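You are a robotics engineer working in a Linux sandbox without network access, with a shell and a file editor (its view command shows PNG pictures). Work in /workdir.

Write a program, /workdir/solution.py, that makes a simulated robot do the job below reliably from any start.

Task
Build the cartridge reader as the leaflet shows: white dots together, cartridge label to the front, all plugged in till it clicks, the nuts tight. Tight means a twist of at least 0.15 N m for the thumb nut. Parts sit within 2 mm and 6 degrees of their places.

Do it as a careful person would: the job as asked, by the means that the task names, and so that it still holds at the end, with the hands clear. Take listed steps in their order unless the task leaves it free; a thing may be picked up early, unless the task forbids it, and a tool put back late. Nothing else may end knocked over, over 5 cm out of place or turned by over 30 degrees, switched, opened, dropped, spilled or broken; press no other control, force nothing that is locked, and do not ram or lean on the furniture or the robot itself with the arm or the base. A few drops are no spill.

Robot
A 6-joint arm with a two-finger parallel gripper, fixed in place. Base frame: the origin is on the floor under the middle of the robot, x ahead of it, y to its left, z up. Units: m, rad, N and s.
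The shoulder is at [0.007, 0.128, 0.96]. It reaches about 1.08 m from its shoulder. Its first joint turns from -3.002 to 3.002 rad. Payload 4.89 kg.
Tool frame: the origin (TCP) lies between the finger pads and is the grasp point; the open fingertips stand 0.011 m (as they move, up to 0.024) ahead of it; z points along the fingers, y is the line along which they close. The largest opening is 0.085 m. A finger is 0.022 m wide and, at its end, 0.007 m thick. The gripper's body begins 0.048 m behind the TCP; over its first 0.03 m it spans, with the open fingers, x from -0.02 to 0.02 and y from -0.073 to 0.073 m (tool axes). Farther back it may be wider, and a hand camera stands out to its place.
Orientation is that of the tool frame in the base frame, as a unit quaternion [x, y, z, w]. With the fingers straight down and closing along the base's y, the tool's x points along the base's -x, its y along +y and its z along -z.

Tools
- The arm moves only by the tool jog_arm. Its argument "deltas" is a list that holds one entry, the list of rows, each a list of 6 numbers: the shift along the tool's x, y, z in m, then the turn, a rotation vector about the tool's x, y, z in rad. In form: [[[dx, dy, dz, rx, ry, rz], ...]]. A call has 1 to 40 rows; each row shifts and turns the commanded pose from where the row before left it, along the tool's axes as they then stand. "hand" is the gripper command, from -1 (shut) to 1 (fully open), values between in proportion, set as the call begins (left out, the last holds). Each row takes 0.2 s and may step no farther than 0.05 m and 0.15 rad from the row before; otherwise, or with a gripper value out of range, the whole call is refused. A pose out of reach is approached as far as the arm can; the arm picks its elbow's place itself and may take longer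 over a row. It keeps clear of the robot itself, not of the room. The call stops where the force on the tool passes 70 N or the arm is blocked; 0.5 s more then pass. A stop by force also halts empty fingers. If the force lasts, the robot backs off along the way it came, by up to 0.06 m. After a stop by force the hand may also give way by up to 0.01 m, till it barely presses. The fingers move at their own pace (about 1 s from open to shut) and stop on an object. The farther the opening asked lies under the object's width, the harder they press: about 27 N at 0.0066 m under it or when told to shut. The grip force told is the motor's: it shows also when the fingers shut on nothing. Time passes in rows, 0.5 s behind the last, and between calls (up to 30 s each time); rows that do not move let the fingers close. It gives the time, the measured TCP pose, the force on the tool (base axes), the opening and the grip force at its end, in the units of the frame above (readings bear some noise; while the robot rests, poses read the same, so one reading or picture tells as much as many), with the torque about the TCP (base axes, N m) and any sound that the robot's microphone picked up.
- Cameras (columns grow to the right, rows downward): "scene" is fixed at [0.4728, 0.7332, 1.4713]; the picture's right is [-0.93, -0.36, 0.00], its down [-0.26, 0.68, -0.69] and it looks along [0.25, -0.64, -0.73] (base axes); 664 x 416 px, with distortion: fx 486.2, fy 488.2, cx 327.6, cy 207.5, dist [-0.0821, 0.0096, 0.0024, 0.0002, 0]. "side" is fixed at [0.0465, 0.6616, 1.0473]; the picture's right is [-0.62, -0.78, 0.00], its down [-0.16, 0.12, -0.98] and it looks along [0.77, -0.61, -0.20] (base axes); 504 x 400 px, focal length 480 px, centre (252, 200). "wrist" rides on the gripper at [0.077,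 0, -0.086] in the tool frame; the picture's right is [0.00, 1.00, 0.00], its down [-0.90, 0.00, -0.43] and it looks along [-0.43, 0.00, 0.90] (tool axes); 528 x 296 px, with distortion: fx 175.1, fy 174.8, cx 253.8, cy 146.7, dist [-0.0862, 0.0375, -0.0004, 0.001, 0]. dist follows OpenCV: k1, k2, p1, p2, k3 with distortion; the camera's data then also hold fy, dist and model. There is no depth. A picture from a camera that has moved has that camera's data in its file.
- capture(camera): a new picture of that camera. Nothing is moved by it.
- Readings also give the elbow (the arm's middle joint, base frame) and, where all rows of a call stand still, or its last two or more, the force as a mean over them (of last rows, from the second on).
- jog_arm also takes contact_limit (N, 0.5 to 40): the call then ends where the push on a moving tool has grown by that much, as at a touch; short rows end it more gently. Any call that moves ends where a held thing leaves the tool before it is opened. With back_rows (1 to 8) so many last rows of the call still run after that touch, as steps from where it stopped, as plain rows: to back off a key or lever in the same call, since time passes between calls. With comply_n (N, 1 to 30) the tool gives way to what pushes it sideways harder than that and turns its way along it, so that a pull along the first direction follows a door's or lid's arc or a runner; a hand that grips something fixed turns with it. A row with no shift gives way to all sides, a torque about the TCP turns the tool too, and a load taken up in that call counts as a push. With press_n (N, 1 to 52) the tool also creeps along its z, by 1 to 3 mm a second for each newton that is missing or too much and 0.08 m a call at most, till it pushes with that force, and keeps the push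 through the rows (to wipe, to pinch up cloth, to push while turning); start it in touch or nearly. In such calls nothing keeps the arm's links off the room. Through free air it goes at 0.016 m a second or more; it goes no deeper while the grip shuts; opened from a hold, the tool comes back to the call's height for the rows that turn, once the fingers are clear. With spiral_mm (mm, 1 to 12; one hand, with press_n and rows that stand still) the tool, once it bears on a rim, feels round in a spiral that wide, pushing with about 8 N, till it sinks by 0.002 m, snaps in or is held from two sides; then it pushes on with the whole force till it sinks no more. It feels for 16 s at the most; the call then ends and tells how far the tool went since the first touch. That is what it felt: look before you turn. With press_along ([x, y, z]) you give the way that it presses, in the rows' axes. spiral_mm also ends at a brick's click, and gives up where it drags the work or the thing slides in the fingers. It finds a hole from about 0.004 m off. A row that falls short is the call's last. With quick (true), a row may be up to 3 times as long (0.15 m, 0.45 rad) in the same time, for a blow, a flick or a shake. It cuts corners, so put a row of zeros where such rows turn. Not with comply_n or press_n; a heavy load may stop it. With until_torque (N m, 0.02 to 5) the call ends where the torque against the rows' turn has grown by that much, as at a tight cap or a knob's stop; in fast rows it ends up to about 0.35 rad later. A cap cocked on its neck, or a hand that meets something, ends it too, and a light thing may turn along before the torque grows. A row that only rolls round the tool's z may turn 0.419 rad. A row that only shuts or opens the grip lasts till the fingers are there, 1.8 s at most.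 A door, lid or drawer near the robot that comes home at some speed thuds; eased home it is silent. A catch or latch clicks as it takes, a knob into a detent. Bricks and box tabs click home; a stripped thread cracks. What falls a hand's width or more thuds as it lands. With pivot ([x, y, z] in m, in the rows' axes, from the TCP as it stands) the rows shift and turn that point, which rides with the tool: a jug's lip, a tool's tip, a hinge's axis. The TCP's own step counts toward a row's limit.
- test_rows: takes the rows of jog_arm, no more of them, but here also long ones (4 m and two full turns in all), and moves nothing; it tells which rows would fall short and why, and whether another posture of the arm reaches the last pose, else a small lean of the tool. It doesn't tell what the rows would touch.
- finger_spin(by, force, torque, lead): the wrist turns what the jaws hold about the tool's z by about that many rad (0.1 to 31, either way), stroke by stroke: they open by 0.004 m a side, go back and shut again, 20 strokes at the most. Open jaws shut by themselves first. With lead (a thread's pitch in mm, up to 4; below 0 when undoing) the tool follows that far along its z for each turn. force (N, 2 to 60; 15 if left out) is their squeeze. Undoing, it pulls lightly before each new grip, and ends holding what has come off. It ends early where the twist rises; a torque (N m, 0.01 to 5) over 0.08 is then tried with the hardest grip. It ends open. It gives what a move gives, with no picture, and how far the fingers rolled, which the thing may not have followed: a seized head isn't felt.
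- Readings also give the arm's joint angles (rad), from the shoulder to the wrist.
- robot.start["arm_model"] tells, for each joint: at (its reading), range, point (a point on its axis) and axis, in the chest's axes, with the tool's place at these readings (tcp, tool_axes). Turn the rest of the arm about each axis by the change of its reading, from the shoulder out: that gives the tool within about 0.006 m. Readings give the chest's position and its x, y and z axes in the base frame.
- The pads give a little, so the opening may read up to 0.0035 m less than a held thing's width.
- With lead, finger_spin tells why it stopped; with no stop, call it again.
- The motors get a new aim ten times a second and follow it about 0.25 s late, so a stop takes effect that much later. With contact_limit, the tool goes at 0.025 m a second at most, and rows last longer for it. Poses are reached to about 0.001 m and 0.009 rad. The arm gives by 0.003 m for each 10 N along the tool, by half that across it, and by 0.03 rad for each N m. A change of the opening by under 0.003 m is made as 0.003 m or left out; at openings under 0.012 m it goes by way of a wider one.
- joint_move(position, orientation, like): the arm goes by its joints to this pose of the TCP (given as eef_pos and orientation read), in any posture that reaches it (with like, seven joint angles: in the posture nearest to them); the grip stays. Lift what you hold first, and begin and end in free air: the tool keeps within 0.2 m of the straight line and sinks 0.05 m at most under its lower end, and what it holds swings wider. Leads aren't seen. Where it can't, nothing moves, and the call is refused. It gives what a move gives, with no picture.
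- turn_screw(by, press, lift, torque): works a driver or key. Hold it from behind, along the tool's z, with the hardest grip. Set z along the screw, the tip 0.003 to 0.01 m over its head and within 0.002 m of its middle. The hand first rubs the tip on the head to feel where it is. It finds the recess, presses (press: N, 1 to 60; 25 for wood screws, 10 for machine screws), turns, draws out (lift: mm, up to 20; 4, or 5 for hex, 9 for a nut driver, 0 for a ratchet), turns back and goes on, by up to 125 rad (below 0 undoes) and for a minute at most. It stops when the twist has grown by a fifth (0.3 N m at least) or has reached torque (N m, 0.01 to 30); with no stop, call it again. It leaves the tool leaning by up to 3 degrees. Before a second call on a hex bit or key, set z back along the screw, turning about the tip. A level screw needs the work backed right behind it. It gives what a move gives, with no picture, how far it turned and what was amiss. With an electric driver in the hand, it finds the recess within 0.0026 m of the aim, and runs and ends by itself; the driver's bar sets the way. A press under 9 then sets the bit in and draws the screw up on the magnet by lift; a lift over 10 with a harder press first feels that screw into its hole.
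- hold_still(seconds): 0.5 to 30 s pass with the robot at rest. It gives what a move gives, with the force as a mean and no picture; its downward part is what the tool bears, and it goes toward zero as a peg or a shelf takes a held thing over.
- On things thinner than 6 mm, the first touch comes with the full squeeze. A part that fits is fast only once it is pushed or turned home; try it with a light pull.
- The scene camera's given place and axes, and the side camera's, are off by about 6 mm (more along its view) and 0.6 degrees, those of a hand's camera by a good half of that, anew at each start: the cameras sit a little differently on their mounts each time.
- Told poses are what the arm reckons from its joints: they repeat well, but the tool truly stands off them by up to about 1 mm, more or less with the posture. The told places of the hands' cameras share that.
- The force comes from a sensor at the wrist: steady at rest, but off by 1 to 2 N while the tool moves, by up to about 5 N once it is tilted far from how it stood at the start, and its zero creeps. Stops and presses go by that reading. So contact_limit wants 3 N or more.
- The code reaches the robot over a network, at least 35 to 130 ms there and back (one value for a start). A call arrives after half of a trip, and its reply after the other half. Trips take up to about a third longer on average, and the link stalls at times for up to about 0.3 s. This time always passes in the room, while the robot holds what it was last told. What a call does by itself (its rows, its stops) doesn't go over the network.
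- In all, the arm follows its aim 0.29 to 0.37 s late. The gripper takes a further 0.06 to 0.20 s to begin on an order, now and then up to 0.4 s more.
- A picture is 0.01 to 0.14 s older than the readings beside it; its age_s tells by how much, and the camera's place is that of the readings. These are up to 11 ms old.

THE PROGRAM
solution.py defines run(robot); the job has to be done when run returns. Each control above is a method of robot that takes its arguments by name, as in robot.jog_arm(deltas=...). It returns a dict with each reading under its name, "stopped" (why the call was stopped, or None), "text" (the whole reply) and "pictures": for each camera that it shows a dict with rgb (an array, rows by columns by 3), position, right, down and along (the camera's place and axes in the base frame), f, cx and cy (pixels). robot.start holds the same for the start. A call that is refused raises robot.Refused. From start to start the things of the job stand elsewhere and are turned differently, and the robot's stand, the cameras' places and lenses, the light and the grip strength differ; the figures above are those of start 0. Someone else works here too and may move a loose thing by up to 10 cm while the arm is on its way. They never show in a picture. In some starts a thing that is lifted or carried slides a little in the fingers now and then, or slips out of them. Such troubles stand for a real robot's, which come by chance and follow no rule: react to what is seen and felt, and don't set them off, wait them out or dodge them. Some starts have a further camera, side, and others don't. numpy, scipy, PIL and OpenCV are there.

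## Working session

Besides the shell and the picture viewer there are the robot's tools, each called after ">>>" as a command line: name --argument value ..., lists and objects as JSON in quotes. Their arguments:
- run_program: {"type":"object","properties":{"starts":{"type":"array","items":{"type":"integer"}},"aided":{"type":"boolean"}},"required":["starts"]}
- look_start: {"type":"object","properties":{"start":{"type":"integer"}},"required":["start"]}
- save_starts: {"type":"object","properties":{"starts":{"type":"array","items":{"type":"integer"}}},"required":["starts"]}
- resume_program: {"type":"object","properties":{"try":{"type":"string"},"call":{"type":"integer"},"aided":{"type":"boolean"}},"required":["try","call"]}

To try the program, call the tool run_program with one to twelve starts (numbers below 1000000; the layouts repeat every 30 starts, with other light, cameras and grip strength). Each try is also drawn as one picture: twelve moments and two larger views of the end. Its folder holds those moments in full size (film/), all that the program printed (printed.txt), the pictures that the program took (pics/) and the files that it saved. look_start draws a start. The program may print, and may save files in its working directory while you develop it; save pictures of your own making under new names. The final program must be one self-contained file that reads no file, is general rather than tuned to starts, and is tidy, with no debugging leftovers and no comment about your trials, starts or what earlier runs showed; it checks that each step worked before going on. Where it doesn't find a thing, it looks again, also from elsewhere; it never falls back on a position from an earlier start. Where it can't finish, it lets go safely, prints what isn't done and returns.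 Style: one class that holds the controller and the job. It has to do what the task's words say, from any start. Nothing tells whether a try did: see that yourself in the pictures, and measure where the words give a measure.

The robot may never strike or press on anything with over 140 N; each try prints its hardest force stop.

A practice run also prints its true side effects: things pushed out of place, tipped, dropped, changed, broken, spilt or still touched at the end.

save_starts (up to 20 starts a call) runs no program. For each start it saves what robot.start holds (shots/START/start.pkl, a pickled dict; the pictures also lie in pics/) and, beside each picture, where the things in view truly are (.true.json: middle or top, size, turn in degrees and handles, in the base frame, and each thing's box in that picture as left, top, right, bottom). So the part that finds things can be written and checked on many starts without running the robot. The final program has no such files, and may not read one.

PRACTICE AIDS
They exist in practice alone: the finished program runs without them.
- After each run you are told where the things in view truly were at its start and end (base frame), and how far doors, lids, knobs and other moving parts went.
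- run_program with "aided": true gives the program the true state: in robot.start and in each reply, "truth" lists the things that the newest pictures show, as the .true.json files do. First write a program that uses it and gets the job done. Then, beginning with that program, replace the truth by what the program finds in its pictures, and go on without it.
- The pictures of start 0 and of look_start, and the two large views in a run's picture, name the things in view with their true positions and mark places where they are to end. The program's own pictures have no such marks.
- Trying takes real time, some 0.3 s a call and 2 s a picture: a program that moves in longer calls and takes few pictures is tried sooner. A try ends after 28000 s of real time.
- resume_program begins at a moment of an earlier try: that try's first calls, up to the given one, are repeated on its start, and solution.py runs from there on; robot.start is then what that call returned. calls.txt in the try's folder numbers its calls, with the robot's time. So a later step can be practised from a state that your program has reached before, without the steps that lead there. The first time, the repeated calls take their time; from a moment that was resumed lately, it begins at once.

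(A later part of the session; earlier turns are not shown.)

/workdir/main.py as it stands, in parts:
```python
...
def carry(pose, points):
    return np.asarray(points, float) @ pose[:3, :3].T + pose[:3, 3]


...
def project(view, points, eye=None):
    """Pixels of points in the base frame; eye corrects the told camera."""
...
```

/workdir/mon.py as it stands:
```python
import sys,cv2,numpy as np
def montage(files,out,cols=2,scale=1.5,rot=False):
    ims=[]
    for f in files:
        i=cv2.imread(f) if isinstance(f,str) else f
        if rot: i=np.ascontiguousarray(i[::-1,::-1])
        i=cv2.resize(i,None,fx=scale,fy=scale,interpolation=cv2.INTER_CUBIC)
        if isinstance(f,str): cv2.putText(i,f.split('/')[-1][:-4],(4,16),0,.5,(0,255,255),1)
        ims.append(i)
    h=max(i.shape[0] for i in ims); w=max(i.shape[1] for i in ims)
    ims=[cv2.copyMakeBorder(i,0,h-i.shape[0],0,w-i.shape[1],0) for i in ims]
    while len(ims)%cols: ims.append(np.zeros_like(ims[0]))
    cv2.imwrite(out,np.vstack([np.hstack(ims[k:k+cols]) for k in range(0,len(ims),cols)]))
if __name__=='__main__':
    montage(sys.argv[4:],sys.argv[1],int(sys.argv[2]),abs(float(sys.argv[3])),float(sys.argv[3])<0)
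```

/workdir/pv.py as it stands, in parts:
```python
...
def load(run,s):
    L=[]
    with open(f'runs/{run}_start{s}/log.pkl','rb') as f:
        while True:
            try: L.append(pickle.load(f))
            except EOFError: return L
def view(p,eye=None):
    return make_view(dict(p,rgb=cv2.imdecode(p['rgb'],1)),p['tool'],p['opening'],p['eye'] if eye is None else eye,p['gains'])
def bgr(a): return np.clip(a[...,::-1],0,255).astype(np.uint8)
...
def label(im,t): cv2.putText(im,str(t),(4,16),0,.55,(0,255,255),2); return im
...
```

```bash
cd /workdir && cat job.py
```

```text
# How each kind is gripped across its x: the fingertips' place on it and its width there.
GRIPS = dict(spacer=((0, 0, 1.5), 12.5), board=((40, 0, 10.5), 16.5), chip=((0, 0, 4.5), 16), display=((0, 0, 5.5), 27),
             controller=((0, 0, 5.5), 18), cover=((0, 0, 26), 18.7), nut=((0, 0, 3), 20), knob=((0, 0, 5), 19.5),
             cartridge=((0, 0, 42), 9))
LEAST_SCORE = dict(spacer=.55, board=.18, chip=.45, display=.2, controller=.18, cover=.28, nut=.42, knob=.5, cartridge=.25)
BENCH = 744
REACH = 905


class Unfinished(Exception):
    """The job can't go on."""


class Setback(Exception):
    """The part at hand has to be fetched anew."""


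def hand_pose(place, heading, lean=0.):
    """The tool pointing down, turned to a heading and leant about its closing line."""
    return frame(place, heading, 180 + lean)


def shifted(pose, shift):
    return frame(shift) @ pose


def swing(place):
    """The first joint's angle with the tool above a place."""
    x, y = place[0] - 60, place[1]
    return np.degrees(np.arctan2(y, x) - np.arcsin(133 / max(np.hypot(x, y), 200)))


def twist(pose):
    """The tool's heading away from the middle of the wrist's range."""
    return wrap(yaw_of(pose) - swing(pose[:3, 3]))


def overreach(pose):
    wrist = carry(pose, [0, 0, -242])
    return np.hypot(wrist[0] - 60, wrist[1]) - REACH


def apart(a, b):
    return np.hypot(*(a[:2, 3] - b[:2, 3]))


def grip_on(kind, side):
    """The tool's pose in the frame of a part that it grips."""
    tips, width = GRIPS[kind]
    return hand_pose(tips + UP * tip_ahead(width), side)


def finger_tips(tool, opening):
    return carry(tool, [(x, side * (opening / 2 + y), tip_ahead(opening))
                        for x in (-11, 0, 11) for y in (0, 8) for side in (1, -1)])


class Builder:
    """Moves the arm, finds the parts with the hand camera and builds the cartridge reader."""

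    def __init__(self, robot):
        self.robot, self.reply = robot, robot.start
        self.aim, self.adrift, self.told = self.tool, False, ''
        self.eye, self.gains = np.zeros(9), np.ones(3, np.float32)
        self.base = self.board = self.cover = None
        self.overview, self.surveys, self.struck_off = [], 0, []
        self.views, self.held, self.lost = [], None, None
        self.done = []

    # The arm

    @property
    def tool(self):
        pose = frame(np.array(self.reply['eef_pos']) * 1000)
        pose[:3, :3] = Rotation.from_quat(self.reply['orientation']).as_matrix()
        return pose

    @property
    def opening(self):
        return self.reply['width'] * 1000

    def call(self, control, **arguments):
        self.reply = getattr(self.robot, control)(**arguments)
        self.told += self.reply['text']
        if self.reply['stopped'] or 'press_n' in arguments or control == 'finger_spin':
            self.aim, self.adrift = self.tool, True
        if self.held and control != 'finger_spin' and self.opening < GRIPS[self.held.kind][1] - 5:
            self.lost, self.held = self.tool[:3, 3], None
            raise Setback('it slipped out of the fingers')
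        return not self.reply['stopped']

    def move(self, goal, stride=45, opening=None, **options):
        """Goes straight to the goal, turning the wrist within its range. Tells whether it got there."""
        ends = np.array([self.aim, goal])
        headings = [swing(pose[:3, 3]) + twist(pose) for pose in ends]
        leans = Rotation.from_matrix([(frame(yaw=-heading) @ pose)[:3, :3] for heading, pose in zip(headings, ends)])
        way, lean = np.linalg.norm(np.diff(ends[:, :3, 3], axis=0)), np.degrees((leans[0].inv() * leans[1]).magnitude())
        rolls_only = way + lean + 180 - tilt_of(goal) < 1e-4
        count = int(max(way / stride, (np.ptp(headings) + lean) / (23 if rolls_only else 8))) + 1
        poses = []
        for share in np.linspace(0, 1, count + 1):
            pose = np.eye(4)
            pose[:3, :3] = Slerp([0, 1], leans)(share).as_matrix()
            poses.append(frame([1 - share, share] @ ends[:, :3, 3], np.interp(share, [0, 1], headings)) @ pose)
        rows = [(step_between(a, b) * np.repeat([1e-3, np.pi / 180], 3)).round(7).tolist() for a, b in zip(poses, poses[1:])]
        rows.append([0.] * 6)
        if opening is not None:
            options['hand'] = opening / 42.5 - 1
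        self.aim = goal
        return all(self.call('jog_arm', deltas=[rows[k:k + 38]], **options) for k in range(0, len(rows), 38))

    def settle(self, goal):
        """Goes to a pose close by in free air, exactly, also where a stop has left the aim uncertain."""
        if self.adrift:
            self.move(goal)
            self.adrift = False
            try:
                self.call('joint_move', position=(goal[:3, 3] / 1000).tolist(), like=self.reply['joint angles'],
                          orientation=Rotation.from_matrix(goal[:3, :3]).as_quat().tolist())
            except self.robot.Refused:
                self.adrift = True
        elif np.abs(step_between(self.aim, goal)).max() > .01:
            self.move(goal)

    def travel(self, goal, opening=None):
        """Goes to a pose by a way on which the fingers and what they hold clear the studs."""
        hanging = 24 if self.held or self.opening < 80 or (opening or 85) < 80 else 12
        if self.held:
            hanging = max(hanging, self.held.pose[2, 3])
        level = (BENCH if self.base is None else self.base[2, 3]) + 68 + hanging
        if apart(self.aim, goal) > 1 or abs(wrap(yaw_of(goal) - yaw_of(self.aim))) > 5:
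            if self.aim[2, 3] < level - .1:
                self.move(shifted(self.aim, UP * (level - self.aim[2, 3])), 30)
            self.move(shifted(goal, UP * max(level - goal[2, 3], 0)), opening=opening)
        elif opening is not None:
            self.move(goal, opening=opening)
        self.settle(goal)

    def feel(self, goal, limit=6):
        """Goes gently to the goal or to the first touch. Tells how far short it ends."""
        self.move(goal, 5, contact_limit=limit)
        return np.linalg.norm(self.tool[:3, 3] - goal[:3, 3])

    def press(self, force, **options):
        self.call('jog_arm', deltas=[[[0.] * 6] * 6], press_n=force, **options)

    def set_opening(self, opening):
        self.call('jog_arm', deltas=[[[0.] * 6]], hand=opening / 42.5 - 1)

    def let_go(self):
        """Opens a little and draws the fingers back along their length."""
        self.held = None
        self.set_opening(self.opening + 6.5)
        self.move(nudged(self.aim, [0, 0, -35, 0, 0, 0]), 12)

    # Seeing

    def look(self):
        picture = self.robot.capture(camera='wrist')['pictures']['wrist']
        return make_view(picture, self.tool, self.opening, self.eye, self.gains)

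    def look_from(self, pose):
        while overreach(pose) > 0:
            pose = shifted(pose, -5 * pose[:3, 3] * [1, 1, 0] / np.hypot(*pose[:2, 3]))
        self.travel(pose, None if self.opening > 80 else 85)
        return self.look()

    def look_around(self, place, height=82):
        """Four views of a place, one from each side."""
        above = np.r_[place[:2], self.base[2, 3] + height]
        turns = [-135, -45, 45, 135][::-1 if twist(self.aim) > 0 else 1]
        self.views = [self.look_from(hand_pose(above, swing(above) + turn)) for turn in turns]
        return self.views

    def ground(self, points):
        """The height of what lies under points: base plate, mat or table."""
        x, y, _ = np.moveaxis(carry(np.linalg.inv(self.base), points), -1, 0)
        on_base, on_mat = (abs(x) < 63) & (abs(y) < 86), (abs(x + 10) < 151) & (abs(y) < 321)
        return self.base[2, 3] + np.select([on_base, on_mat], [10, 0], -4)

    def find_base(self):
        """Finds the base roughly, from high above the bench."""
        for x, y in ((600, 90), (500, -150), (500, 300), (700, -150), (700, 300)):
            view = self.look_from(hand_pose([x, y, BENCH + 356], 0, -8))
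            if min(view.shades['mat'].mean(), view.shades['table'].mean()) < .01:
                continue
            self.gains = self.gains * colour_balance(view)
            found = search([self.look()], 'base', np.array([x + 130., y, BENCH]), (280, 330), 3.)
            if found and found[0][0] > .65:
                self.base = frame(found[0][1][:3, 3], wrap(2 * yaw_of(found[0][1])) / 2)
                return
        raise Unfinished("the base wasn't found")

    def calibrate(self):
        """Works out how the hand camera truly sits, from views of the board's rings."""
        for _ in range(3):
            place = self.locate('board')[:3, 3] + UP * 9
            views = list(self.views)
            for turn, angle, lean, height in ((-60, 40, -30, 107), (0, 10, 0, 150), (60, 40, -30, 107), (90, 15, 0, 87)):
                pose = hand_pose(place + UP * height, swing(place) + turn, lean)
                camera = carry(pose, [77, 0, -86]) - place
                back = frame(yaw=yaw_of(pose))[:3, 0] * camera[2] * np.tan(np.radians(angle))
                views.append(self.look_from(shifted(pose, -back - camera * [1, 1, 0])))
            found = search(views[:4], 'board', place - UP * 9, (20, 20), 2.5)
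            pose = found and self.read_board(views, found[0][1], np.array([5, 5, 5, .5, .5, .5, 1, 1, 1]))
            if isinstance(pose, np.ndarray):
                return
            self.eye[:] = 0
        raise Unfinished("the hand camera couldn't be checked against the board")

    def read_board(self, views, pose, eye_slack=None):
        """The board's exact pose by its rings and dots, or None where they don't agree."""
        for reach in (18, 8, 3, 2):
            marks = [mark for view in (views[:4] if reach > 8 else views) for mark in board_marks(view, pose, reach)]
            if len(marks) < 6:
                return None
            pose, self.eye[:], miss = adjust(marks, pose, np.full(6, 10), eye_slack)
        return pose if miss < .5 and len(marks) >= 3 * len(views) else None

    def measure_base(self):
        """Finds the base exactly: its plate with the yellow strip at the front, then its studs."""
        solids, stud = MODELS['base'], [(disc(4), 10, 55)]
        for _ in range(3):
            views = self.look_around(self.base[:3, 3], 106)
            starts = [frame(pose[:3, 3], yaw_of(pose) + turn) for turn in (0, 180)
                      for _, pose in search(views, 'base', self.base[:3, 3], (40, 40), 2.)[:1]]
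            strips = [shade_plans(views, ['brass'], pose @ frame((-59, 0, 10)), (8, 30), 1.).mean() for pose in starts]
            if max(strips, default=0) < .2:
                self.find_base()
                continue
            start = starts[np.argmax(strips)]
            self.base = fit(patches_of(views, solids, start), solids, start, (5, 5, 5, 0, 0, 3), (3, 2, 1, 1, .5, 0, 0)).pose
            starts = [self.base @ frame(place) for place in STUDS]
            studs = np.array([fit(patches_of(views, stud, start), stud, start, (2, 2, 0, 0, 0, 0)).pose[:3, 3] for start in starts])
            best = least_squares(lambda x: (carry(self.base @ frame((*x[:2], 0), x[2]), STUDS) - studs).ravel(), np.zeros(3))
            if np.abs(best.fun).max() < 1.2:
                self.base = self.base @ frame((*best.x[:2], 0), best.x[2])
                return
        raise Unfinished("the base's studs weren't found")

    def survey(self):
        """Takes pictures of the whole bench; each time from other places."""
        heading = (0, 25, -25)[self.surveys % 3]
        stations = [(x, y * side) for x, side in ((-160, 1), (-10, -1)) for y in (280, 0, -280)]
        camera = hand_pose(UP * 156, heading) @ frame((-77, 0, 0))
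        self.overview = [self.look_from(self.base @ frame((x + 20 * (self.surveys % 2), y, 0)) @ camera) for x, y in stations]
        self.surveys, self.struck_off = self.surveys + 1, []

    def sightings(self, views, kind, middle, half):
        """Where the views show loose parts of a kind, the likeliest first."""
        middle = np.r_[middle[:2], self.base[2, 3]]
        found = [pose for score, pose in search(views, kind, middle, half, 2.5 if kind == 'board' else 1.25)
                 if score > LEAST_SCORE[kind] and all(apart(pose, seat) > 9 for name, seat in self.done if name == kind)]
        if kind == 'cover':
            found = [pose @ frame(yaw=turn) for pose in found for turn in (0, 180)]
            found = [pose for pose in sorted(found, key=lambda pose: -tube_contrast(views, pose)) if tube_contrast(views, pose) > 8]
        return found

    def locate(self, kind):
        """Hovers above a loose part of that kind, with four views of it at hand, and tells its rough pose."""
        last_survey = self.surveys + 3
        while True:
            if self.lost is not None:
                place, self.lost = self.lost, None
            else:
                places = [pose[:3, 3] for pose in self.overview and self.sightings(self.overview, kind, carry(self.base, [-10, 0, 0]), (220, 460))
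                          if all(apart(pose, other) > 8 for name, other in self.struck_off if name == kind)]
                if not places:
                    if self.surveys == last_survey:
                        raise Unfinished(f"the {kind} wasn't found")
                    self.survey()
                    continue
                place = places[0]
                if kind != 'board':
                    self.struck_off.append((kind, frame(place)))
            for _ in range(3):
                found = self.sightings(self.look_around(place), kind, place, (120, 120))
                if not found:
                    break
                pose = min(found, key=lambda pose: apart(pose, frame(place)))
                if apart(pose, frame(place)) < 20:
                    self.struck_off += [(kind, pose)] * (kind != 'board')
                    return pose
                place = pose[:3, 3]
            self.struck_off.append((kind, frame(place)))

    def measure(self, kind, pose):
        """The exact pose of a part that has just been located, or None."""
        if kind == 'board':
            return self.read_board(self.views, pose)
        solids, turn = MODELS[kind], 0 if kind in ROUND else 6
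        pose = frame([*pose[:2, 3], self.ground(pose[:3, 3])], yaw_of(pose))
        patches = patches_of(self.views, solids, pose)
        starts = [pose]
        if kind == 'spacer':
            starts += [pose @ frame(UP * 9, yaw, 25) @ frame(UP * -9) for yaw in range(0, 360, 90)]
            starts += [pose @ frame(UP * 6.5, yaw, 90) @ frame(UP * -5) for yaw in range(0, 180, 45)]
        free = min((fit(patches, solids, start, (3, 3, 3, 15, 15, turn)) for start in starts), key=lambda result: result.misfit)
        self.note('free', kind, free.pose)
        if tilt_of(free.pose) > 7:
            return free.pose
        top = UP * solids[-1][1]
        flat = frame(carry(free.pose, top) - top, yaw_of(free.pose))
        return fit(patches, solids, flat, (3, 3, 1, 0, 0, turn), (.5, 0, 0, 0)).pose

    def note(self, *what):
        pass

    # Handling

    def choose_grip(self, kind, part):
        """The part's pose, turned about its axis if it is round, and the tool's pose to grip it."""
        width = GRIPS[kind][1]
        if kind not in ROUND:
            return part, min((part @ grip_on(kind, side) for side in (90, -90)), key=lambda pose: abs(twist(pose)))
        if tilt_of(part) > 1:
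            return self.choose_level_grip(kind, part)
        points, bare = room_map(self.views, frame(part[:3, 3]), 50, 'ground')
        bare = cv2.morphologyEx(bare, cv2.MORPH_CLOSE, np.ones((3, 3), np.uint8))
        clutter = points[(bare == 0) & (np.linalg.norm(points - part[:3, 3], axis=-1) > width / 2 + 4) | self.under_cover(points)]

        def room(pose):
            tips = finger_tips(pose, width + 12)
            gap = np.linalg.norm(tips[:, None, :2] - clutter[:, :2], axis=-1).min(initial=10)
            return gap - abs(twist(pose)) / 100 - np.ptp(self.ground(tips)) / 4

        parts = [frame(part[:3, 3], swing(part[:3, 3]) + turn - 90) for turn in range(-90, 90, 15)]
        part = max(parts, key=lambda pose: room(pose @ grip_on(kind, 90)))
        return part, part @ grip_on(kind, 90)

    def choose_level_grip(self, kind, part):
        """For a round part that leans or lies: an upright grip, from which leaning the hand stands the part up."""
        middle = carry(part, UP * MODELS[kind][0][2] / 2)
        axis, tilt = part[:3, 2], tilt_of(part)
        heading = np.degrees(np.arctan2(-axis[1], -axis[0]))
        if abs(wrap(heading - swing(middle))) > (90 if tilt > 60 else 155):
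            heading, tilt = heading + 180, -min(tilt, 180 - tilt)
            tilt = 180 + tilt if tilt < -60 else tilt
        part = frame(middle, heading, -tilt, 0) @ frame(UP * -MODELS[kind][0][2] / 2, -90)
        tool = hand_pose(middle + UP * 19, heading) @ frame((5 if tilt > 60 else 0, 0, 0))
        return part, tool

    def under_cover(self, points):
        if self.cover is None:
            return np.zeros(points.shape[:-1], bool)
        x, y, _ = np.moveaxis(carry(np.linalg.inv(self.cover), points), -1, 0)
        return (abs(x + 40) < 66) & (abs(y) < 89)

    def grasp(self, kind, part):
        width = GRIPS[kind][1]
        part, goal = self.choose_grip(kind, part)
        tips, outward = carry(goal, UP * tip_ahead(width)), goal[:3, 3] * [1, 1, 0] / np.hypot(*goal[:2, 3])
        while overreach(goal) > 10:
            goal = shifted(nudged(frame(tips), np.r_[0, 0, 0, np.cross(outward, UP)]) @ shifted(goal, -tips), (0, 0, 0))
        tips = np.r_[finger_tips(goal, width), finger_tips(goal, width + 12)]
        goal = shifted(goal, UP * max(0, (self.ground(tips) + 1.2 - tips[:, 2]).max()))
        clear = max(self.base[2, 3] + 94 - goal[2, 3], 30)
        self.travel(nudged(goal, [0, 0, -clear, 0, 0, 0]), width + 12)
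        if not any(apart(pose, part) < (14 if kind == 'board' else 8) for pose in self.sightings([self.look()], kind, part[:3, 3], (15, 15))):
            self.note('not seen', kind, part)
        short = self.feel(goal)
        if short > 3:
            self.move(nudged(self.aim, [0, 0, -20, 0, 0, 0]))
            self.lost = part[:3, 3]
            raise Setback('the fingers met something')
        held = step_between(np.linalg.inv(goal) @ part, np.linalg.inv(self.tool) @ part)
        self.set_opening(0)
        self.note('gripped', kind, part)
        if abs(self.opening - width) > 3:
            self.set_opening(min(max(width, self.opening) + 10, 85))
            self.lost = part[:3, 3]
            raise Setback('the grip missed it')
        pose = nudged(np.linalg.inv(goal) @ part, [0, held[1], held[2], 0, 0, 0])
        self.held = SimpleNamespace(kind=kind, pose=pose)
        self.held.first = self.see_hold()
        self.move(shifted(self.aim, UP * 15), 8)

    def see_hold(self):
        """The held part's pose in the tool's frame, as the hand camera sees it."""
        kind, view = self.held.kind, self.look()
        pose = view.tool @ self.held.pose
        if kind == 'board':
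            for reach in (12, 3, 2):
                marks = board_marks(view, pose, reach)
                if len(marks) >= 2:
                    pose = adjust(marks, pose, np.array([.5, 3, 2, 5, 1, 1]))[0]
        else:
            solids = MODELS[kind]
            pose = fit(patches_of([view], solids, pose), solids, pose, (0, 2, 0, 0, 0, 0)).pose
        self.note('hold', kind, pose)
        return np.linalg.inv(view.tool) @ pose

    def free_spot(self, near, front_only):
        """A place on the mat with room around it."""
        points, bare = room_map(self.views, frame([*near[:2], self.base[2, 3]]), 160, 'mat')
        bare[self.under_cover(points)] = 0
        room = cv2.distanceTransform(np.pad(bare, 1), cv2.DIST_L2, 5)[1:-1, 1:-1] * 2
        worth = np.minimum(room, 40) - np.linalg.norm(points - near, axis=-1) / 25
        if front_only:
            worth -= np.maximum(carry(np.linalg.inv(self.base), points)[..., 0] + 125, 0) / 2
        return points[np.unravel_index(worth.argmax(), worth.shape)]

    def set_down(self):
        """Stands the held part on a free, flat place on the mat."""
        kind, held = self.held.kind, self.held.pose
        lean = np.degrees(np.arctan2(held[0, 2], -held[2, 2]))
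        steep = kind in ROUND and lean > 40
        spot = self.free_spot(self.tool[:3, 3], steep)
        if kind in ROUND:
            heading = swing(spot) + (150 if swing(spot) > 0 else -150) * steep
            goal = hand_pose(spot, heading, np.clip(lean, -15, 55 if steep else 15))
        else:
            goal = frame(spot, yaw_of(self.aim @ held)) @ np.linalg.inv(held)
        outline = carry(goal @ held, np.concatenate([corners(solid) for solid in MODELS[kind]] + [np.zeros((1, 3))]))
        lowest = np.r_[outline, finger_tips(goal, self.opening)][:, 2].min()
        goal = shifted(goal, spot - [*(goal @ held)[:2, 3], lowest])
        self.travel(shifted(goal, UP * 12))
        self.feel(shifted(goal, UP * -.5), 4)
        self.note('set down', kind, goal @ held)
        self.let_go()
        self.lost = spot

    def fetch(self, kind):
        """Takes a part of that kind so that it sits square in the fingers."""
        for _ in range(6):
            rough = self.locate(kind)
            part = self.measure(kind, rough)
            if part is None:
                self.lost = rough[:3, 3]
                continue
            self.note('found', kind, part)
            self.grasp(kind, part)
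            if tilt_of(part) < 1 or kind in ('board', 'cover', 'cartridge'):
                return
            self.set_down()
        raise Setback("it wouldn't lie flat")

    def bring(self, seat, above):
        """Holds the part that high above its seat. Tells the tool's pose with the part seated."""
        kind = self.held.kind
        if kind in ROUND:
            seat = frame(seat[:3, 3], yaw_of(self.aim @ self.held.pose) - twist(self.aim))
        goal = seat @ np.linalg.inv(self.held.pose)
        if kind in ('board', 'cover'):
            self.travel(frame(self.base[:3, 3] + UP * (75 + self.held.pose[2, 3])) @ shifted(self.aim, -self.aim[:3, 3]))
        self.travel(shifted(goal, UP * (above + 4)))
        seen = self.see_hold()
        self.note('slide', kind, step_between(self.held.first, seen).round(1), step_between(self.held.pose, seen).round(1))
        if kind == 'board':
            self.held.pose = seen
        goal = seat @ np.linalg.inv(self.held.pose)
        self.settle(shifted(goal, UP * above))
        return goal

    def height_over(self, goal):
        return self.tool[2, 3] - goal[2, 3]

    def slide_on(self, seat, stud_length, spiral):
        """Lowers the held part over its stud or studs, till it rests on its seat."""
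        for _ in range(3):
            goal = self.bring(seat, stud_length + 3)
            self.feel(shifted(goal, UP * -1), 4)
            self.note('touch', self.held.kind, self.height_over(goal))
            for _ in range(2):
                if self.height_over(goal) > 2:
                    self.press(8, spiral_mm=spiral)
                    self.note('spiral', self.held.kind, step_between(goal, self.tool).round(1))
            if self.height_over(goal) < 2:
                return
            self.move(shifted(self.aim, UP * (stud_length + 6 - self.height_over(goal))), 8)
        self.look_and_set_down()

    def look_and_set_down(self):
        self.set_down()
        raise Setback("it wouldn't go into its place")

    def plug_in(self, seat, depth, force):
        """Pushes the held part into its seat till it clicks."""
        self.told = ''
        for attempt in range(4):
            goal = self.bring(seat, depth + 3)
            self.feel(goal, 4)
            self.note('touch', self.held.kind, step_between(goal, self.tool).round(1))
            self.press(force, **({'spiral_mm': 3} if attempt else {}))
            self.note('pressed', self.held.kind, step_between(goal, self.tool).round(1))
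            if 'snap' in self.told:
                return
            self.move(shifted(self.aim, UP * (depth + 6 - self.height_over(goal))), 5)
        self.look_and_set_down()

    def tighten(self):
        self.held = None
        for _ in range(6):
            self.call('finger_spin', by=31, lead=.8, torque=.22)
            if 'rose to the torque' in self.reply['text']:
                return
        raise Unfinished("a nut didn't come tight")

    # The job

    def install(self, kind, seat, fasten):
        for _ in range(6):
            try:
                self.fetch(kind)
                fasten(seat)
            except Setback as setback:
                print(f'The {kind} has to be fetched again: {setback}.')
                continue
            self.let_go()
            self.done.append((kind, seat))
            self.note('done', kind, seat)
            return
        raise Unfinished(f"the {kind} couldn't be put in its place")

    def screw_on(self, seat):
        self.slide_on(shifted(seat, UP * 5), 5, 4)
        self.tighten()

    def measure_board(self):
        seat = self.base @ frame(UP * 13)
        self.board = self.read_board(self.look_around(seat[:3, 3], 96), seat)
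        self.note('board', 'board', self.board, step_between(seat, self.board).round(2))
        if self.board is None or np.abs(step_between(seat, self.board)).max() > 2:
            raise Unfinished("the board doesn't sit on its spacers")
        self.board = frame(self.board[:3, 3] + UP * 8.6, yaw_of(self.board))

    def prepare(self):
        self.find_base()
        self.survey()
        self.calibrate()
        self.measure_base()
        self.cover = next(iter(self.sightings(self.overview, 'cover', self.base[:3, 3], (220, 460))), None)

    def steps(self):
        yield self.prepare
        for stud in STUDS:
            yield lambda: self.install('spacer', self.base @ frame(stud + UP * 10), lambda seat: self.slide_on(seat, 46, 5))
        yield lambda: self.install('board', self.base @ frame(UP * 13), lambda seat: self.slide_on(seat, 36, 3))
        yield self.measure_board
        for kind, place, depth in (('chip', (8, 42, 0), 3), ('chip', (-28, 42, 0), 3),
                                   ('display', (-30, -10, 2), 7), ('controller', (8, -10, 2), 7)):
            yield lambda: self.install(kind, self.board @ frame(place), lambda seat: self.plug_in(seat, depth, 24))
        yield lambda: self.install('cover', self.base @ frame((40, 0, 22)), lambda seat: self.slide_on(seat, 36, 3))
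        self.cover = None
        for stud in STUDS:
            yield lambda: self.install('nut', self.base @ frame(stud + UP * 46), self.screw_on)
        yield lambda: self.install('knob', self.board @ frame((-12, -50, 27)), lambda seat: self.plug_in(seat, 12, 20))
        yield lambda: self.install('cartridge', self.board @ frame((40, 0, 3.5)), lambda seat: self.plug_in(seat, 32, 25))

    def build(self):
        try:
            for step in self.steps():
                step()
        except Unfinished as trouble:
            print(f'Not finished: {trouble}.')
        self.move(shifted(self.aim, UP * 80))


def run(robot):
    Builder(robot).build()
```

```bash
cd /workdir && cat dev.py mk.sh sh.sh pv.py
```

```text
import builtins, pickle, time as _time, traceback
_out = open('out.txt', 'w')
def print(*a): builtins.print(*a, file=_out, flush=True)
NAMES = dict(spacer='spacer', board='board', chip='chip', display='display', controller='controller', cover='cover', nut='nut', knob='knob', cartridge='cartridge')
HALF = dict(spacer=5, board=26.6, chip=4, display=6, controller=6.3, cover=17, nut=6, knob=7.5, cartridge=29)
PLAIN = ('mean force', 'time', 'eef_pos', 'orientation', 'ft_force', 'wrist_torque', 'width', 'grip_force', 'joint angles', 'elbow', 'chest position', 'chest axes', "joints allow a turn about the tool's z of")
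class Dev(Builder):
    truth = None; calls = 0; shots = 0
    def call(self, control, **a):
        self.calls += 1
        try: return super().call(control, **a)
        finally:
            r = self.reply
            x = [t[:70] for t in r['text'].split('\n') if t.split(':')[0] not in PLAIN]
            if x or 'press_n' in a: print('    %.0f #%d' % (r['time'], self.calls), control[:6], {k: v for k, v in a.items() if k not in ('deltas', 'like', 'position', 'orientation')}, self.tool[:3, 3].round(1), r['ft_force'], 'w%.1f' % self.opening, x)
    def look(self):
        self.calls += 1
        o = self.robot.capture(camera='wrist'); p = o['pictures']['wrist']; self.truth = o.get('truth')
        with open('log.pkl', 'ab') as f:
            pickle.dump(dict(p, rgb=cv2.imencode('.png', p['rgb'])[1], tool=self.tool, opening=self.opening, eye=self.eye.copy(), gains=self.gains, truth=self.truth, call=self.calls, time=self.reply['time'], held=self.held and (self.held.kind, self.held.pose), base=self.base), f)
        self.shots += 1
        return make_view(p, self.tool, self.opening, self.eye, self.gains)
    def note(self, tag, kind, *what):
        text = []
        for w in what:
            if isinstance(w, np.ndarray) and w.shape == (4, 4):
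                m = carry(w, [-40 * (kind == 'cover'), 0, HALF[kind]])
                text.append('%s yaw %.1f tilt %.1f' % (m.round(1), yaw_of(w), tilt_of(w)))
                T = [t for t in self.truth or [] if NAMES[kind] in t['name']]
                if T:
                    t = min(T, key=lambda t: np.linalg.norm(np.array(t['centre']) * 1000 - m))
                    text.append('| err %s yaw %.0f true tilt %s' % ((m - np.array(t['centre']) * 1000).round(1), 0 if kind in ROUND else wrap(yaw_of(w) - t['yaw'] - 90), t['tilt']))
            else: text.append(np.round(w, 1) if isinstance(w, float) else w)
        print('%.0f p%d' % (self.reply['time'], self.shots - 1), tag, kind, *text)
    def survey(self):
        print('%.0f p%d survey' % (self.reply['time'], self.shots)); super().survey()
    def tighten(self):
        if not SKIP_SPIN: return super().tighten()
    def build(self):
        np.set_printoptions(suppress=True, linewidth=200)
        first = 0
        if RESUME:
            state = pickle.load(open('/workdir/runs/%s/state%d.pkl' % RESUME, 'rb')); first = RESUME[1]
            self.__dict__.update(state); self.overview = [make_view(*a[:3], self.eye, self.gains) for a in self.overview]
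        try:
            for k, step in enumerate(self.steps()):
                if k < first: continue
                if k > LAST: break
                state = {a: b for a, b in self.__dict__.items() if a not in ('robot', 'views', 'reply', 'overview')}
                state['overview'] = [(dict(rgb=np.uint8(np.round(v.rgb / self.gains)), right=v.told[:3, 0], down=v.told[:3, 1], along=v.told[:3, 2], position=v.told[:3, 3] / 1000, f=v.focal[0], fy=v.focal[1], cx=v.centre[0], cy=v.centre[1], dist=v.dist), v.tool, v.opening) for v in self.overview]
                pickle.dump(state, open('state%d.pkl' % k, 'wb'))
                print('== step', k, 'after call', self.calls, 'time %.0f cpu %.0f' % (self.reply['time'], _time.process_time()))
                step()
                if k == 0: print('eye', self.eye.round(2), 'base', self.base[:3, 3].round(1), 'yaw %.2f' % yaw_of(self.base), 'cover', self.cover is not None)
            print('FINISHED')
        except Unfinished as trouble: print(f'Not finished: {trouble}.')
        except Exception: print(traceback.format_exc())
        self.held = None
        self.move(shifted(self.aim, UP * 80))
def run(robot): Dev(robot).build()
#!/bin/bash
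# ./mk.sh            -> final program;  ./mk.sh "LAST=6;SKIP_SPIN=1;RESUME=('019_start1',3)" -> dev build
cd /workdir; cat head.py job.py > main.py
if [ -z "$1" ]; then cp main.py solution.py; else (cat main.py dev.py; echo "LAST=99;SKIP_SPIN=0;RESUME=None;$1") > solution.py; fi
python -c "import ast;ast.parse(open('solution.py').read())"
#!/bin/bash
# compact log view: sh.sh run start [from] [to]
sed -e "s/stopped in row [0-9]*: the force on the tool changed by as much as was aske/TOUCH/; s/stopped in row [0-9]*: it sank and bears again, or is held from two sides; /SANK/; s/the tool went since the first touch/went/; s/jog_ar //; s/'contact_limit'/lim/; s/'press_n'/P/; s/'spiral_mm'/sp/; s/  */ /g" runs/$1_start$2/out.txt | cut -c1-230 | sed -n "${3:-1},${4:-\$}p"
import pickle,sys,cv2,numpy as np
from mon import montage
from main import *
def load(run,s):
    L=[]
    with open(f'runs/{run}_start{s}/log.pkl','rb') as f:
        while True:
            try: L.append(pickle.load(f))
            except EOFError: return L
def view(p,eye=None):
    return make_view(dict(p,rgb=cv2.imdecode(p['rgb'],1)),p['tool'],p['opening'],p['eye'] if eye is None else eye,p['gains'])
def bgr(a): return np.clip(a[...,::-1],0,255).astype(np.uint8)
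def crop(p,at=None,r=60,k=3):
    v=view(p); c=project(v,carry(v.tool,[0,0,24]) if at is None else at)
    return cv2.resize(cv2.getRectSubPix(bgr(v.rgb),(2*r,2*r),tuple(map(float,c))),None,fx=k,fy=k,interpolation=cv2.INTER_CUBIC)[::-1,::-1].copy()
def label(im,t): cv2.putText(im,str(t),(4,16),0,.55,(0,255,255),2); return im
if __name__=='__main__':
    L=load(sys.argv[1],sys.argv[2]); r=int(sys.argv[3]); idx=[int(a) for a in sys.argv[4:]]
    ims=[label(crop(L[i],r=r,k=360/2/r) if r else bgr(view(L[i]).rgb)[::-1,::-1].copy(),i) for i in idx]
    montage(ims,'v/a.png',4 if r else 3,1)
```

View /workdir/start0/pics/000_scene.png

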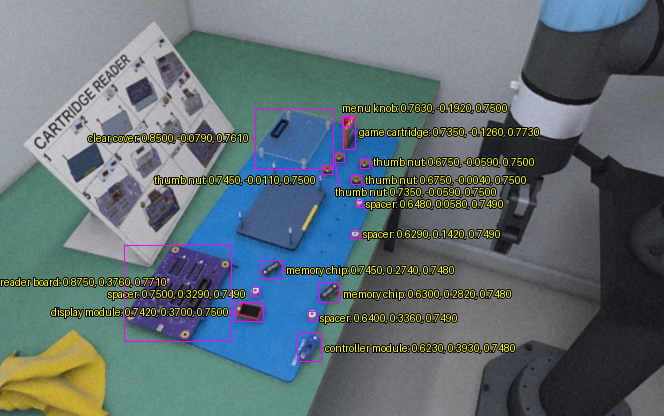

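```bash
cd /workdir && ls runs runs/020_start14 shots/0 && cat shots/0/pics/000_scene.true.json | head -60; ./sh.sh 020 14 | head -120
```

```text
runs:
003_start7
004_start0
005_start0
006_start0
007_start0
008_start0
009_start0
010_start0
011_start0
012_start0
013_start0
014_start0
015_start0
016_start0
017_start1
017_start17
017_start7
017_start9
018_start14
018_start16
018_start18
018_start2
018_start20
018_start23
018_start26
018_start27
018_start3
018_start5
018_start6
018_start8
019_start1
019_start7
020_start1
020_start14
020_start17
020_start2
020_start23
020_start3
020_start6
020_start7

runs/020_start14:
calls.txt
film
film.png
log.pkl
out.txt
pics
printed.txt
solution.py
state0.pkl
state1.pkl
state2.pkl
state3.pkl
state4.pkl
state5.pkl

shots/0:
pics
start.pkl
{"time_s": 0.0, "things": [{"name": "spacer", "centre": [0.648, 0.058, 0.749], "size": [0.013, 0.013, 0.01], "yaw": 158.0, "tilt": 0, "foot_top_z": [0.744, 0.754], "box": [356, 200, 362, 207]}, {"name": "spacer", "centre": [0.75, 0.329, 0.749], "size": [0.013, 0.013, 0.01], "yaw": -7.0, "tilt": 0, "foot_top_z": [0.744, 0.754], "box": [252, 287, 259, 296]}, {"name": "spacer", "centre": [0.64, 0.336, 0.749], "size": [0.013, 0.013, 0.01], "yaw": -124.0, "tilt": 0, "foot_top_z": [0.744, 0.754], "box": [308, 311, 316, 320]}, {"name": "spacer", "centre": [0.629, 0.142, 0.749], "size": [0.013, 0.013, 0.01], "yaw": -65.0, "tilt": 0, "foot_top_z": [0.744, 0.754], "box": [351, 231, 359, 239]}, {"name": "reader board", "centre": [0.875, 0.376, 0.771], "size": [0.17, 0.124, 0.04], "yaw": 93.0, "tilt": 0, "foot_top_z": [0.751, 0.79], "box": [124, 245, 231, 341]}, {"name": "clear cover", "centre": [0.85, -0.079, 0.761], "size": [0.172, 0.126, 0.034], "yaw": -90.0, "tilt": 0, "foot_top_z": [0.744, 0.778], "box": [255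, 108, 333, 169]}, {"name": "memory chip", "centre": [0.745, 0.274, 0.748], "size": [0.036, 0.016, 0.008], "yaw": -118.0, "tilt": 0, "foot_top_z": [0.744, 0.752], "box": [261, 260, 282, 278]}, {"name": "memory chip", "centre": [0.63, 0.282, 0.748], "size": [0.036, 0.016, 0.008], "yaw": 67.0, "tilt": 0, "foot_top_z": [0.744, 0.752], "box": [319, 282, 339, 302]}, {"name": "controller module", "centre": [0.623, 0.393, 0.748], "size": [0.046, 0.018, 0.013], "yaw": 81.0, "tilt": 15, "foot_top_z": [0.74, 0.757], "box": [297, 333, 321, 361]}, {"name": "display module", "centre": [0.742, 0.37, 0.75], "size": [0.042, 0.027, 0.012], "yaw": -172.0, "tilt": 0, "foot_top_z": [0.744, 0.756], "box": [235, 302, 263, 321]}, {"name": "thumb nut", "centre": [0.745, -0.011, 0.75], "size": [0.021, 0.021, 0.012], "yaw": -73.0, "tilt": 0, "foot_top_z": [0.744, 0.756], "box": [322, 165, 332, 174]}, {"name": "thumb nut", "centre": [0.735, -0.059, 0.75], "size": [0.021, 0.021, 0.012], "yaw": -90.0, "tilt": 0, "foot_top_z": [0.744, 0.756], "box": [335, 153, 344, 162]}, {"name": "thumb nut", "centre": [0.675, -0.004, 0.75], "size": [0.021, 0.021, 0.012], "yaw": -90.0, "tilt": 0, "foot_top_z": [0.744, 0.756], "box": [351, 175, 361, 184]}, {"name": "thumb nut", "centre": [0.675, -0.059, 0.75], "size": [0.021, 0.021, 0.012], "yaw": -90.0, "tilt": 0, "foot_top_z": [0.744, 0.756], "box": [360, 159, 369, 168]}, {"name": "menu knob", "centre": [0.763, -0.192, 0.75], "size": [0.02, 0.02, 0.015], "yaw": -162.0, "tilt": 14, "foot_top_z": [0.739, 0.76], "box": [342, 117, 350, 126]}, {"name": "game cartridge", "centre": [0.735, -0.126, 0.773], "size": [0.052, 0.009, 0.058], "yaw": -90.0, "tilt": 0, "foot_top_z": [0.744, 0.802], "box": [343, 116, 355, 149]}]}== step 0 after call 0 time 0 cpu 0
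3 p2 survey
eye [ 1.06 -0.18 -7.09 0.25 -0.11 -0.25 -0.4 -0.84 0.23] base [735.2 37. 743.9] yaw -0.05 cover True
== step 1 after call 39 time 54 cpu 4
63 p23 free spacer [595.3 -20. 748.9] yaw -179.6 tilt 2.1 | err [ 0.3 1. -0.1] yaw 0 true tilt 0
63 p23 found spacer [595.4 -19.9 748.9] yaw -179.6 tilt 0.0 | err [ 0.4 1.1 -0.1] yaw 0 true tilt 0
76 p24 gripped spacer [595.4 -19.9 748.9] yaw -121.5 tilt 0.0 | err [ 0.4 1.1 -0.1] yaw 0 true tilt 0
76 p25 hold spacer [596.3 -20. 748.9] yaw -121.8 tilt 0.3 | err [ 0.3 -0. -1.1] yaw 0 true tilt 0
82 p26 hold spacer [787.1 112.6 811.6] yaw -106.8 tilt 0.1 | err [ 1.1 0.6 -1.4] yaw 0 true tilt 0
82 p26 slide spacer [-0. -0.1 -0. 0. -0. -0. ] [ 0. 0.7 -0. 0. 0. -0. ]
 85 #60 {lim: 4} [785.8 112.5 824.3] [0.1, 0.1, -0.2] w12.8 ['TOUCH']
85 p26 touch spacer 44.9
 96 #61 {P: 8, sp: 5} [785.5 111. 778.3] [0.9, 1.0, 0.0] w12.8 ['went: [-0.0001, -0.0012, 0.0001]', 'SANK']
96 p26 spiral spacer [ 0.4 -1.5 1.1 -0.4 -0.3 -0.2]
99 p26 done spacer [787.3 112. 758.9] yaw -0.1 tilt 0.0 | err [ 1.3 0. -54.1] yaw 0 true tilt 0
== step 2 after call 63 time 99 cpu 5
113 p30 free spacer [590.4 60.2 748.9] yaw -89.4 tilt 1.9 | err [ 0.4 1.2 -0.1] yaw 0 true tilt 0
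113 p30 found spacer [590.3 60.2 748.9] yaw -89.4 tilt 0.0 | err [ 0.3 1.2 -0.1] yaw 0 true tilt 0
125 p31 gripped spacer [590.3 60.2 748.9] yaw -98.0 tilt 0.0 | err [ 0.3 1.2 -0.1] yaw 0 true tilt 0
125 p32 hold spacer [590.1 59.8 748.9] yaw -97.9 tilt 0.3 | err [ 0.1 -0.2 -1.1] yaw 0 true tilt 1
130 p33 hold spacer [682.7 111.3 811.6] yaw -97.9 tilt 0.1 | err [-0.3 0.3 -0.4] yaw 0 true tilt 1
130 p33 slide spacer [-0. -0.7 0. -0. -0. -0. ] [-0. -0.8 0. 0. -0. -0. ]
135 p33 touch spacer -0.5
138 p33 done spacer [683.3 112.1 758.9] yaw -0.1 tilt 0.0 | err [ 0.3 1.1 -53.1] yaw 0 true tilt 1
== step 3 after call 89 time 138 cpu 6
151 p37 free spacer [590.2 169.1 749. ] yaw -90.5 tilt 1.0 | err [ 0.2 1.1 -0. ] yaw 0 true tilt 0
151 p37 found spacer [590.2 169.1 749. ] yaw -90.5 tilt 0.0 | err [ 0.2 1.1 -0. ] yaw 0 true tilt 0
161 p38 gripped spacer [590.2 169.1 749. ] yaw -26.1 tilt 0.0 | err [ 0.2 1.1 -0. ] yaw 0 true tilt 0
161 p39 hold spacer [590.6 169.4 749. ] yaw -26.5 tilt 0.2 | err [ 0.6 1.4 -0. ] yaw 0 true tilt 0
168 p40 hold spacer [785.9 -38.5 811.9] yaw -86.1 tilt 0.0 | err [-0.1 0.5 -1.1] yaw 0 true tilt 0
168 p40 slide spacer [-0. -0.7 -0. -0. 0. -0. ] [-0. -0.2 0. 0. 0. -0. ]
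 172 #112 {lim: 4} [787. -38.8 795.7] [0.0, 0.1, -0.6] w12.8 ['stopped in row 10: the force on the tool changed by as much as was ask']
172 p40 touch spacer 16.0
 180 #113 {P: 8, sp: 5} [787.6 -37.6 779.2] [0.3, -1.3, 0.6] w12.8 ['went: [0.0003, 0.0012, 0.0]', 'SANK']
180 p40 spiral spacer [-0.5 0.4 0.5 0.7 -0.3 0.1]
183 p40 done spacer [787.1 -38. 758.9] yaw -0.1 tilt 0.0 | err [ 1.1 1. -54.1] yaw 0 true tilt 0
== step 4 after call 115 time 183 cpu 7
197 p44 free spacer [581.2 10.2 749.2] yaw -90.2 tilt 1.0 | err [0.2 1.2 0.2] yaw 0 true tilt 0
197 p44 found spacer [581.1 10.2 749.2] yaw -90.2 tilt 0.0 | err [0.1 1.2 0.2] yaw 0 true tilt 0
209 p45 gripped spacer [581.1 10.2 749.2] yaw -103.7 tilt 0.0 | err [0.1 1.2 0.2] yaw 0 true tilt 0
209 p46 hold spacer [580.8 10.9 749.2] yaw -103.4 tilt 0.3 | err [-0.2 0.9 0.2] yaw 0 true tilt 0
214 p47 hold spacer [683.2 -37.4 811. ] yaw -103.4 tilt 0.2 | err [0.2 0.6 0. ] yaw 0 true tilt 1
214 p47 slide spacer [-0. 0.3 0. -0. -0. 0. ] [ 0. -0.2 0. -0. -0. 0. ]
 217 #139 {lim: 4} [683.4 -37.9 823.9] [-0.3, 0.0, -0.2] w12.0 ['TOUCH']
217 p47 touch spacer 45.4
 228 #140 {P: 8, sp: 5} [682.7 -39.3 778.6] [-0.3, 1.2, 0.5] w12.0 ['went: [-0.0006, -0.0012, 0.0]', 'SANK']
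228 p47 spiral spacer [ 0.4 -1.5 -0.1 -0.6 -0.3 -0.2]
231 p47 done spacer [683.1 -37.9 758.9] yaw -0.1 tilt 0.0 | err [ 0.1 0.1 -52.1] yaw 0 true tilt 1
== step 5 after call 142 time 231 cpu 9
246 p51 found board [804.3 277. 777. ] yaw 84.8 tilt 4.1 | err [0.3 0. 9. ] yaw -0 true tilt 4
257 p52 gripped board [804.3 277. 777. ] yaw 84.8 tilt 4.1 | err [0.3 0. 9. ] yaw -0 true tilt 4
257 p53 hold board [804.4 277.8 777.5] yaw 84.7 tilt 3.5 | err [0.4 0.8 8.5] yaw -0 true tilt 4
267 p54 hold board [736.1 38. 827.1] yaw 0.2 tilt 1.2 | err [1.1 1. 8.1] yaw 0 true tilt 1
267 p54 slide board [-0.1 1.4 0.3 -0.3 0.5 0.2] [ 0.8 1.3 0.7 -0.4 1. 0. ]
 270 #167 {lim: 4} [773.9 35.3 800.5] [0.0, -0.3, -1.2] w16.0 ['TOUCH']
270 p54 touch board 8.8
 288 #168 {P: 8, sp: 3} [772.8 35.4 798.5] [-9.3, 2.0, 8.2] w16.8 ['went: [-0.0012, 0.0001, -0.0013]']
288 p54 spiral board [ 0.1 -0.9 -6.9 1.4 -0.1 -1.7]
 294 #169 {P: 8, sp: 3} [771.7 36.4 798.5] [-0.2, 1.0, 0.8] w16.8 ['went: [-0.0011, 0.0008, -0.0002]', 'SANK']
294 p54 spiral board [ 1.1 -2. -6.9 -0.1 -0.9 -2.6]
303 p55 hold board [732.9 36. 829.1] yaw 1.2 tilt 1.8 | err [-0.1 1. 9.1] yaw 0 true tilt 2
303 p55 slide board [ 0.1 0.1 0.2 -1.5 -1.4 0.7] [ 0.2 -1.3 -0. -1.3 -1.9 0.5]
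 305 #179 {lim: 4} [775.4 35.5 835.9] [-0.3, -0.2, 0.6] w16.0 ['TOUCH']
305 p55 touch board 45.5
 322 #180 {P: 8, sp: 3} [777.6 36.3 834.2] [-0.4, 1.4, 7.2] w16.0 ['went: [0.0025, 0.0009, -0.0018]']
322 p55 spiral board [ 2.1 2.1 -43.8 -0.2 0. 0.5]
 340 #181 {P: 8, sp: 3} [780.1 36.5 833. ] [-0.7, 0.6, 5.0] w16.0 ['went: [0.0026, 0.0003, -0.0013]']
340 p55 spiral board [ 2.2 4.6 -42.7 -0.1 -0.1 -0.3]
348 p56 hold board [735.3 37.8 829.7] yaw -0.7 tilt 0.3 | err [0.3 0.8 8.7] yaw 0 true tilt 0
348 p56 slide board [ 0.4 1. 3.1 -1.2 -1.4 0. ] [ 0.4 0.8 2.9 0.2 0. -0.6]
 350 #191 {lim: 4} [775. 35.6 832.8] [-0.7, 0.3, 1.3] w16.0 ['TOUCH']
350 p56 touch board 45.3
 368 #192 {P: 8, sp: 3} [777.1 35.8 831.8] [-0.8, 1.6, 8.4] w16.0 ['went: [0.0028, 0.0007, -0.001]']
368 p56 spiral board [ 1.6 2. -44.3 -0. 0.2 0.8]
 385 #193 {P: 8, sp: 3} [779.8 36.2 831. ] [-1.4, 2.1, 7.5] w16.0 ['went: [0.0024, 0.0006, -0.0008]']
385 p56 spiral board [ 2. 4.7 -43.5 0.2 -0.1 -0.8]
 391 #197 {} [871. 134.3 791.6] [0.9, -0.4, 1.4] w0.0 ['stopped in row 3: the held thing left the tool; the commanded pose is ']
The board has to be fetched again: it slipped out of the fingers.
418 p69 survey
436 p75 survey
451 p81 survey
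Not finished: the board wasn't found.
```

```bash
cd /workdir && export OPENBLAS_NUM_THREADS=1 && cat > t10.py <<'EOF'
from pv import *
ims=[]
for s in (2,3,6,14):
    L=load('020',s); eye=L[-1]['eye']; base=L[25]['base']
    V=[view(p,eye) for p in L[2:8]]
    n=(200,420); x,y=np.mgrid[-n[0]:n[0]+1,-n[1]:n[1]+1]*1.
    P=carry(base,np.stack([x,y,0*x],-1)); tot=1e-40; S=0
    for v in V:
        px=project(v,P).astype(np.float32)
        w=cv2.remap(v.free,px,None,cv2.INTER_NEAREST)*((P-v.told[:3,3])**2).sum(-1)**-8.*1e20
        S=S+cv2.remap(v.rgb,px,None,cv2.INTER_CUBIC)*w[...,None]; tot=tot+w
    ims.append(label(bgr(S/tot[...,None])[::-1,::-1].copy(),s))
montage(ims,'v/a.png',2,1)
EOF
python t10.py
```

```text
(no output)
```

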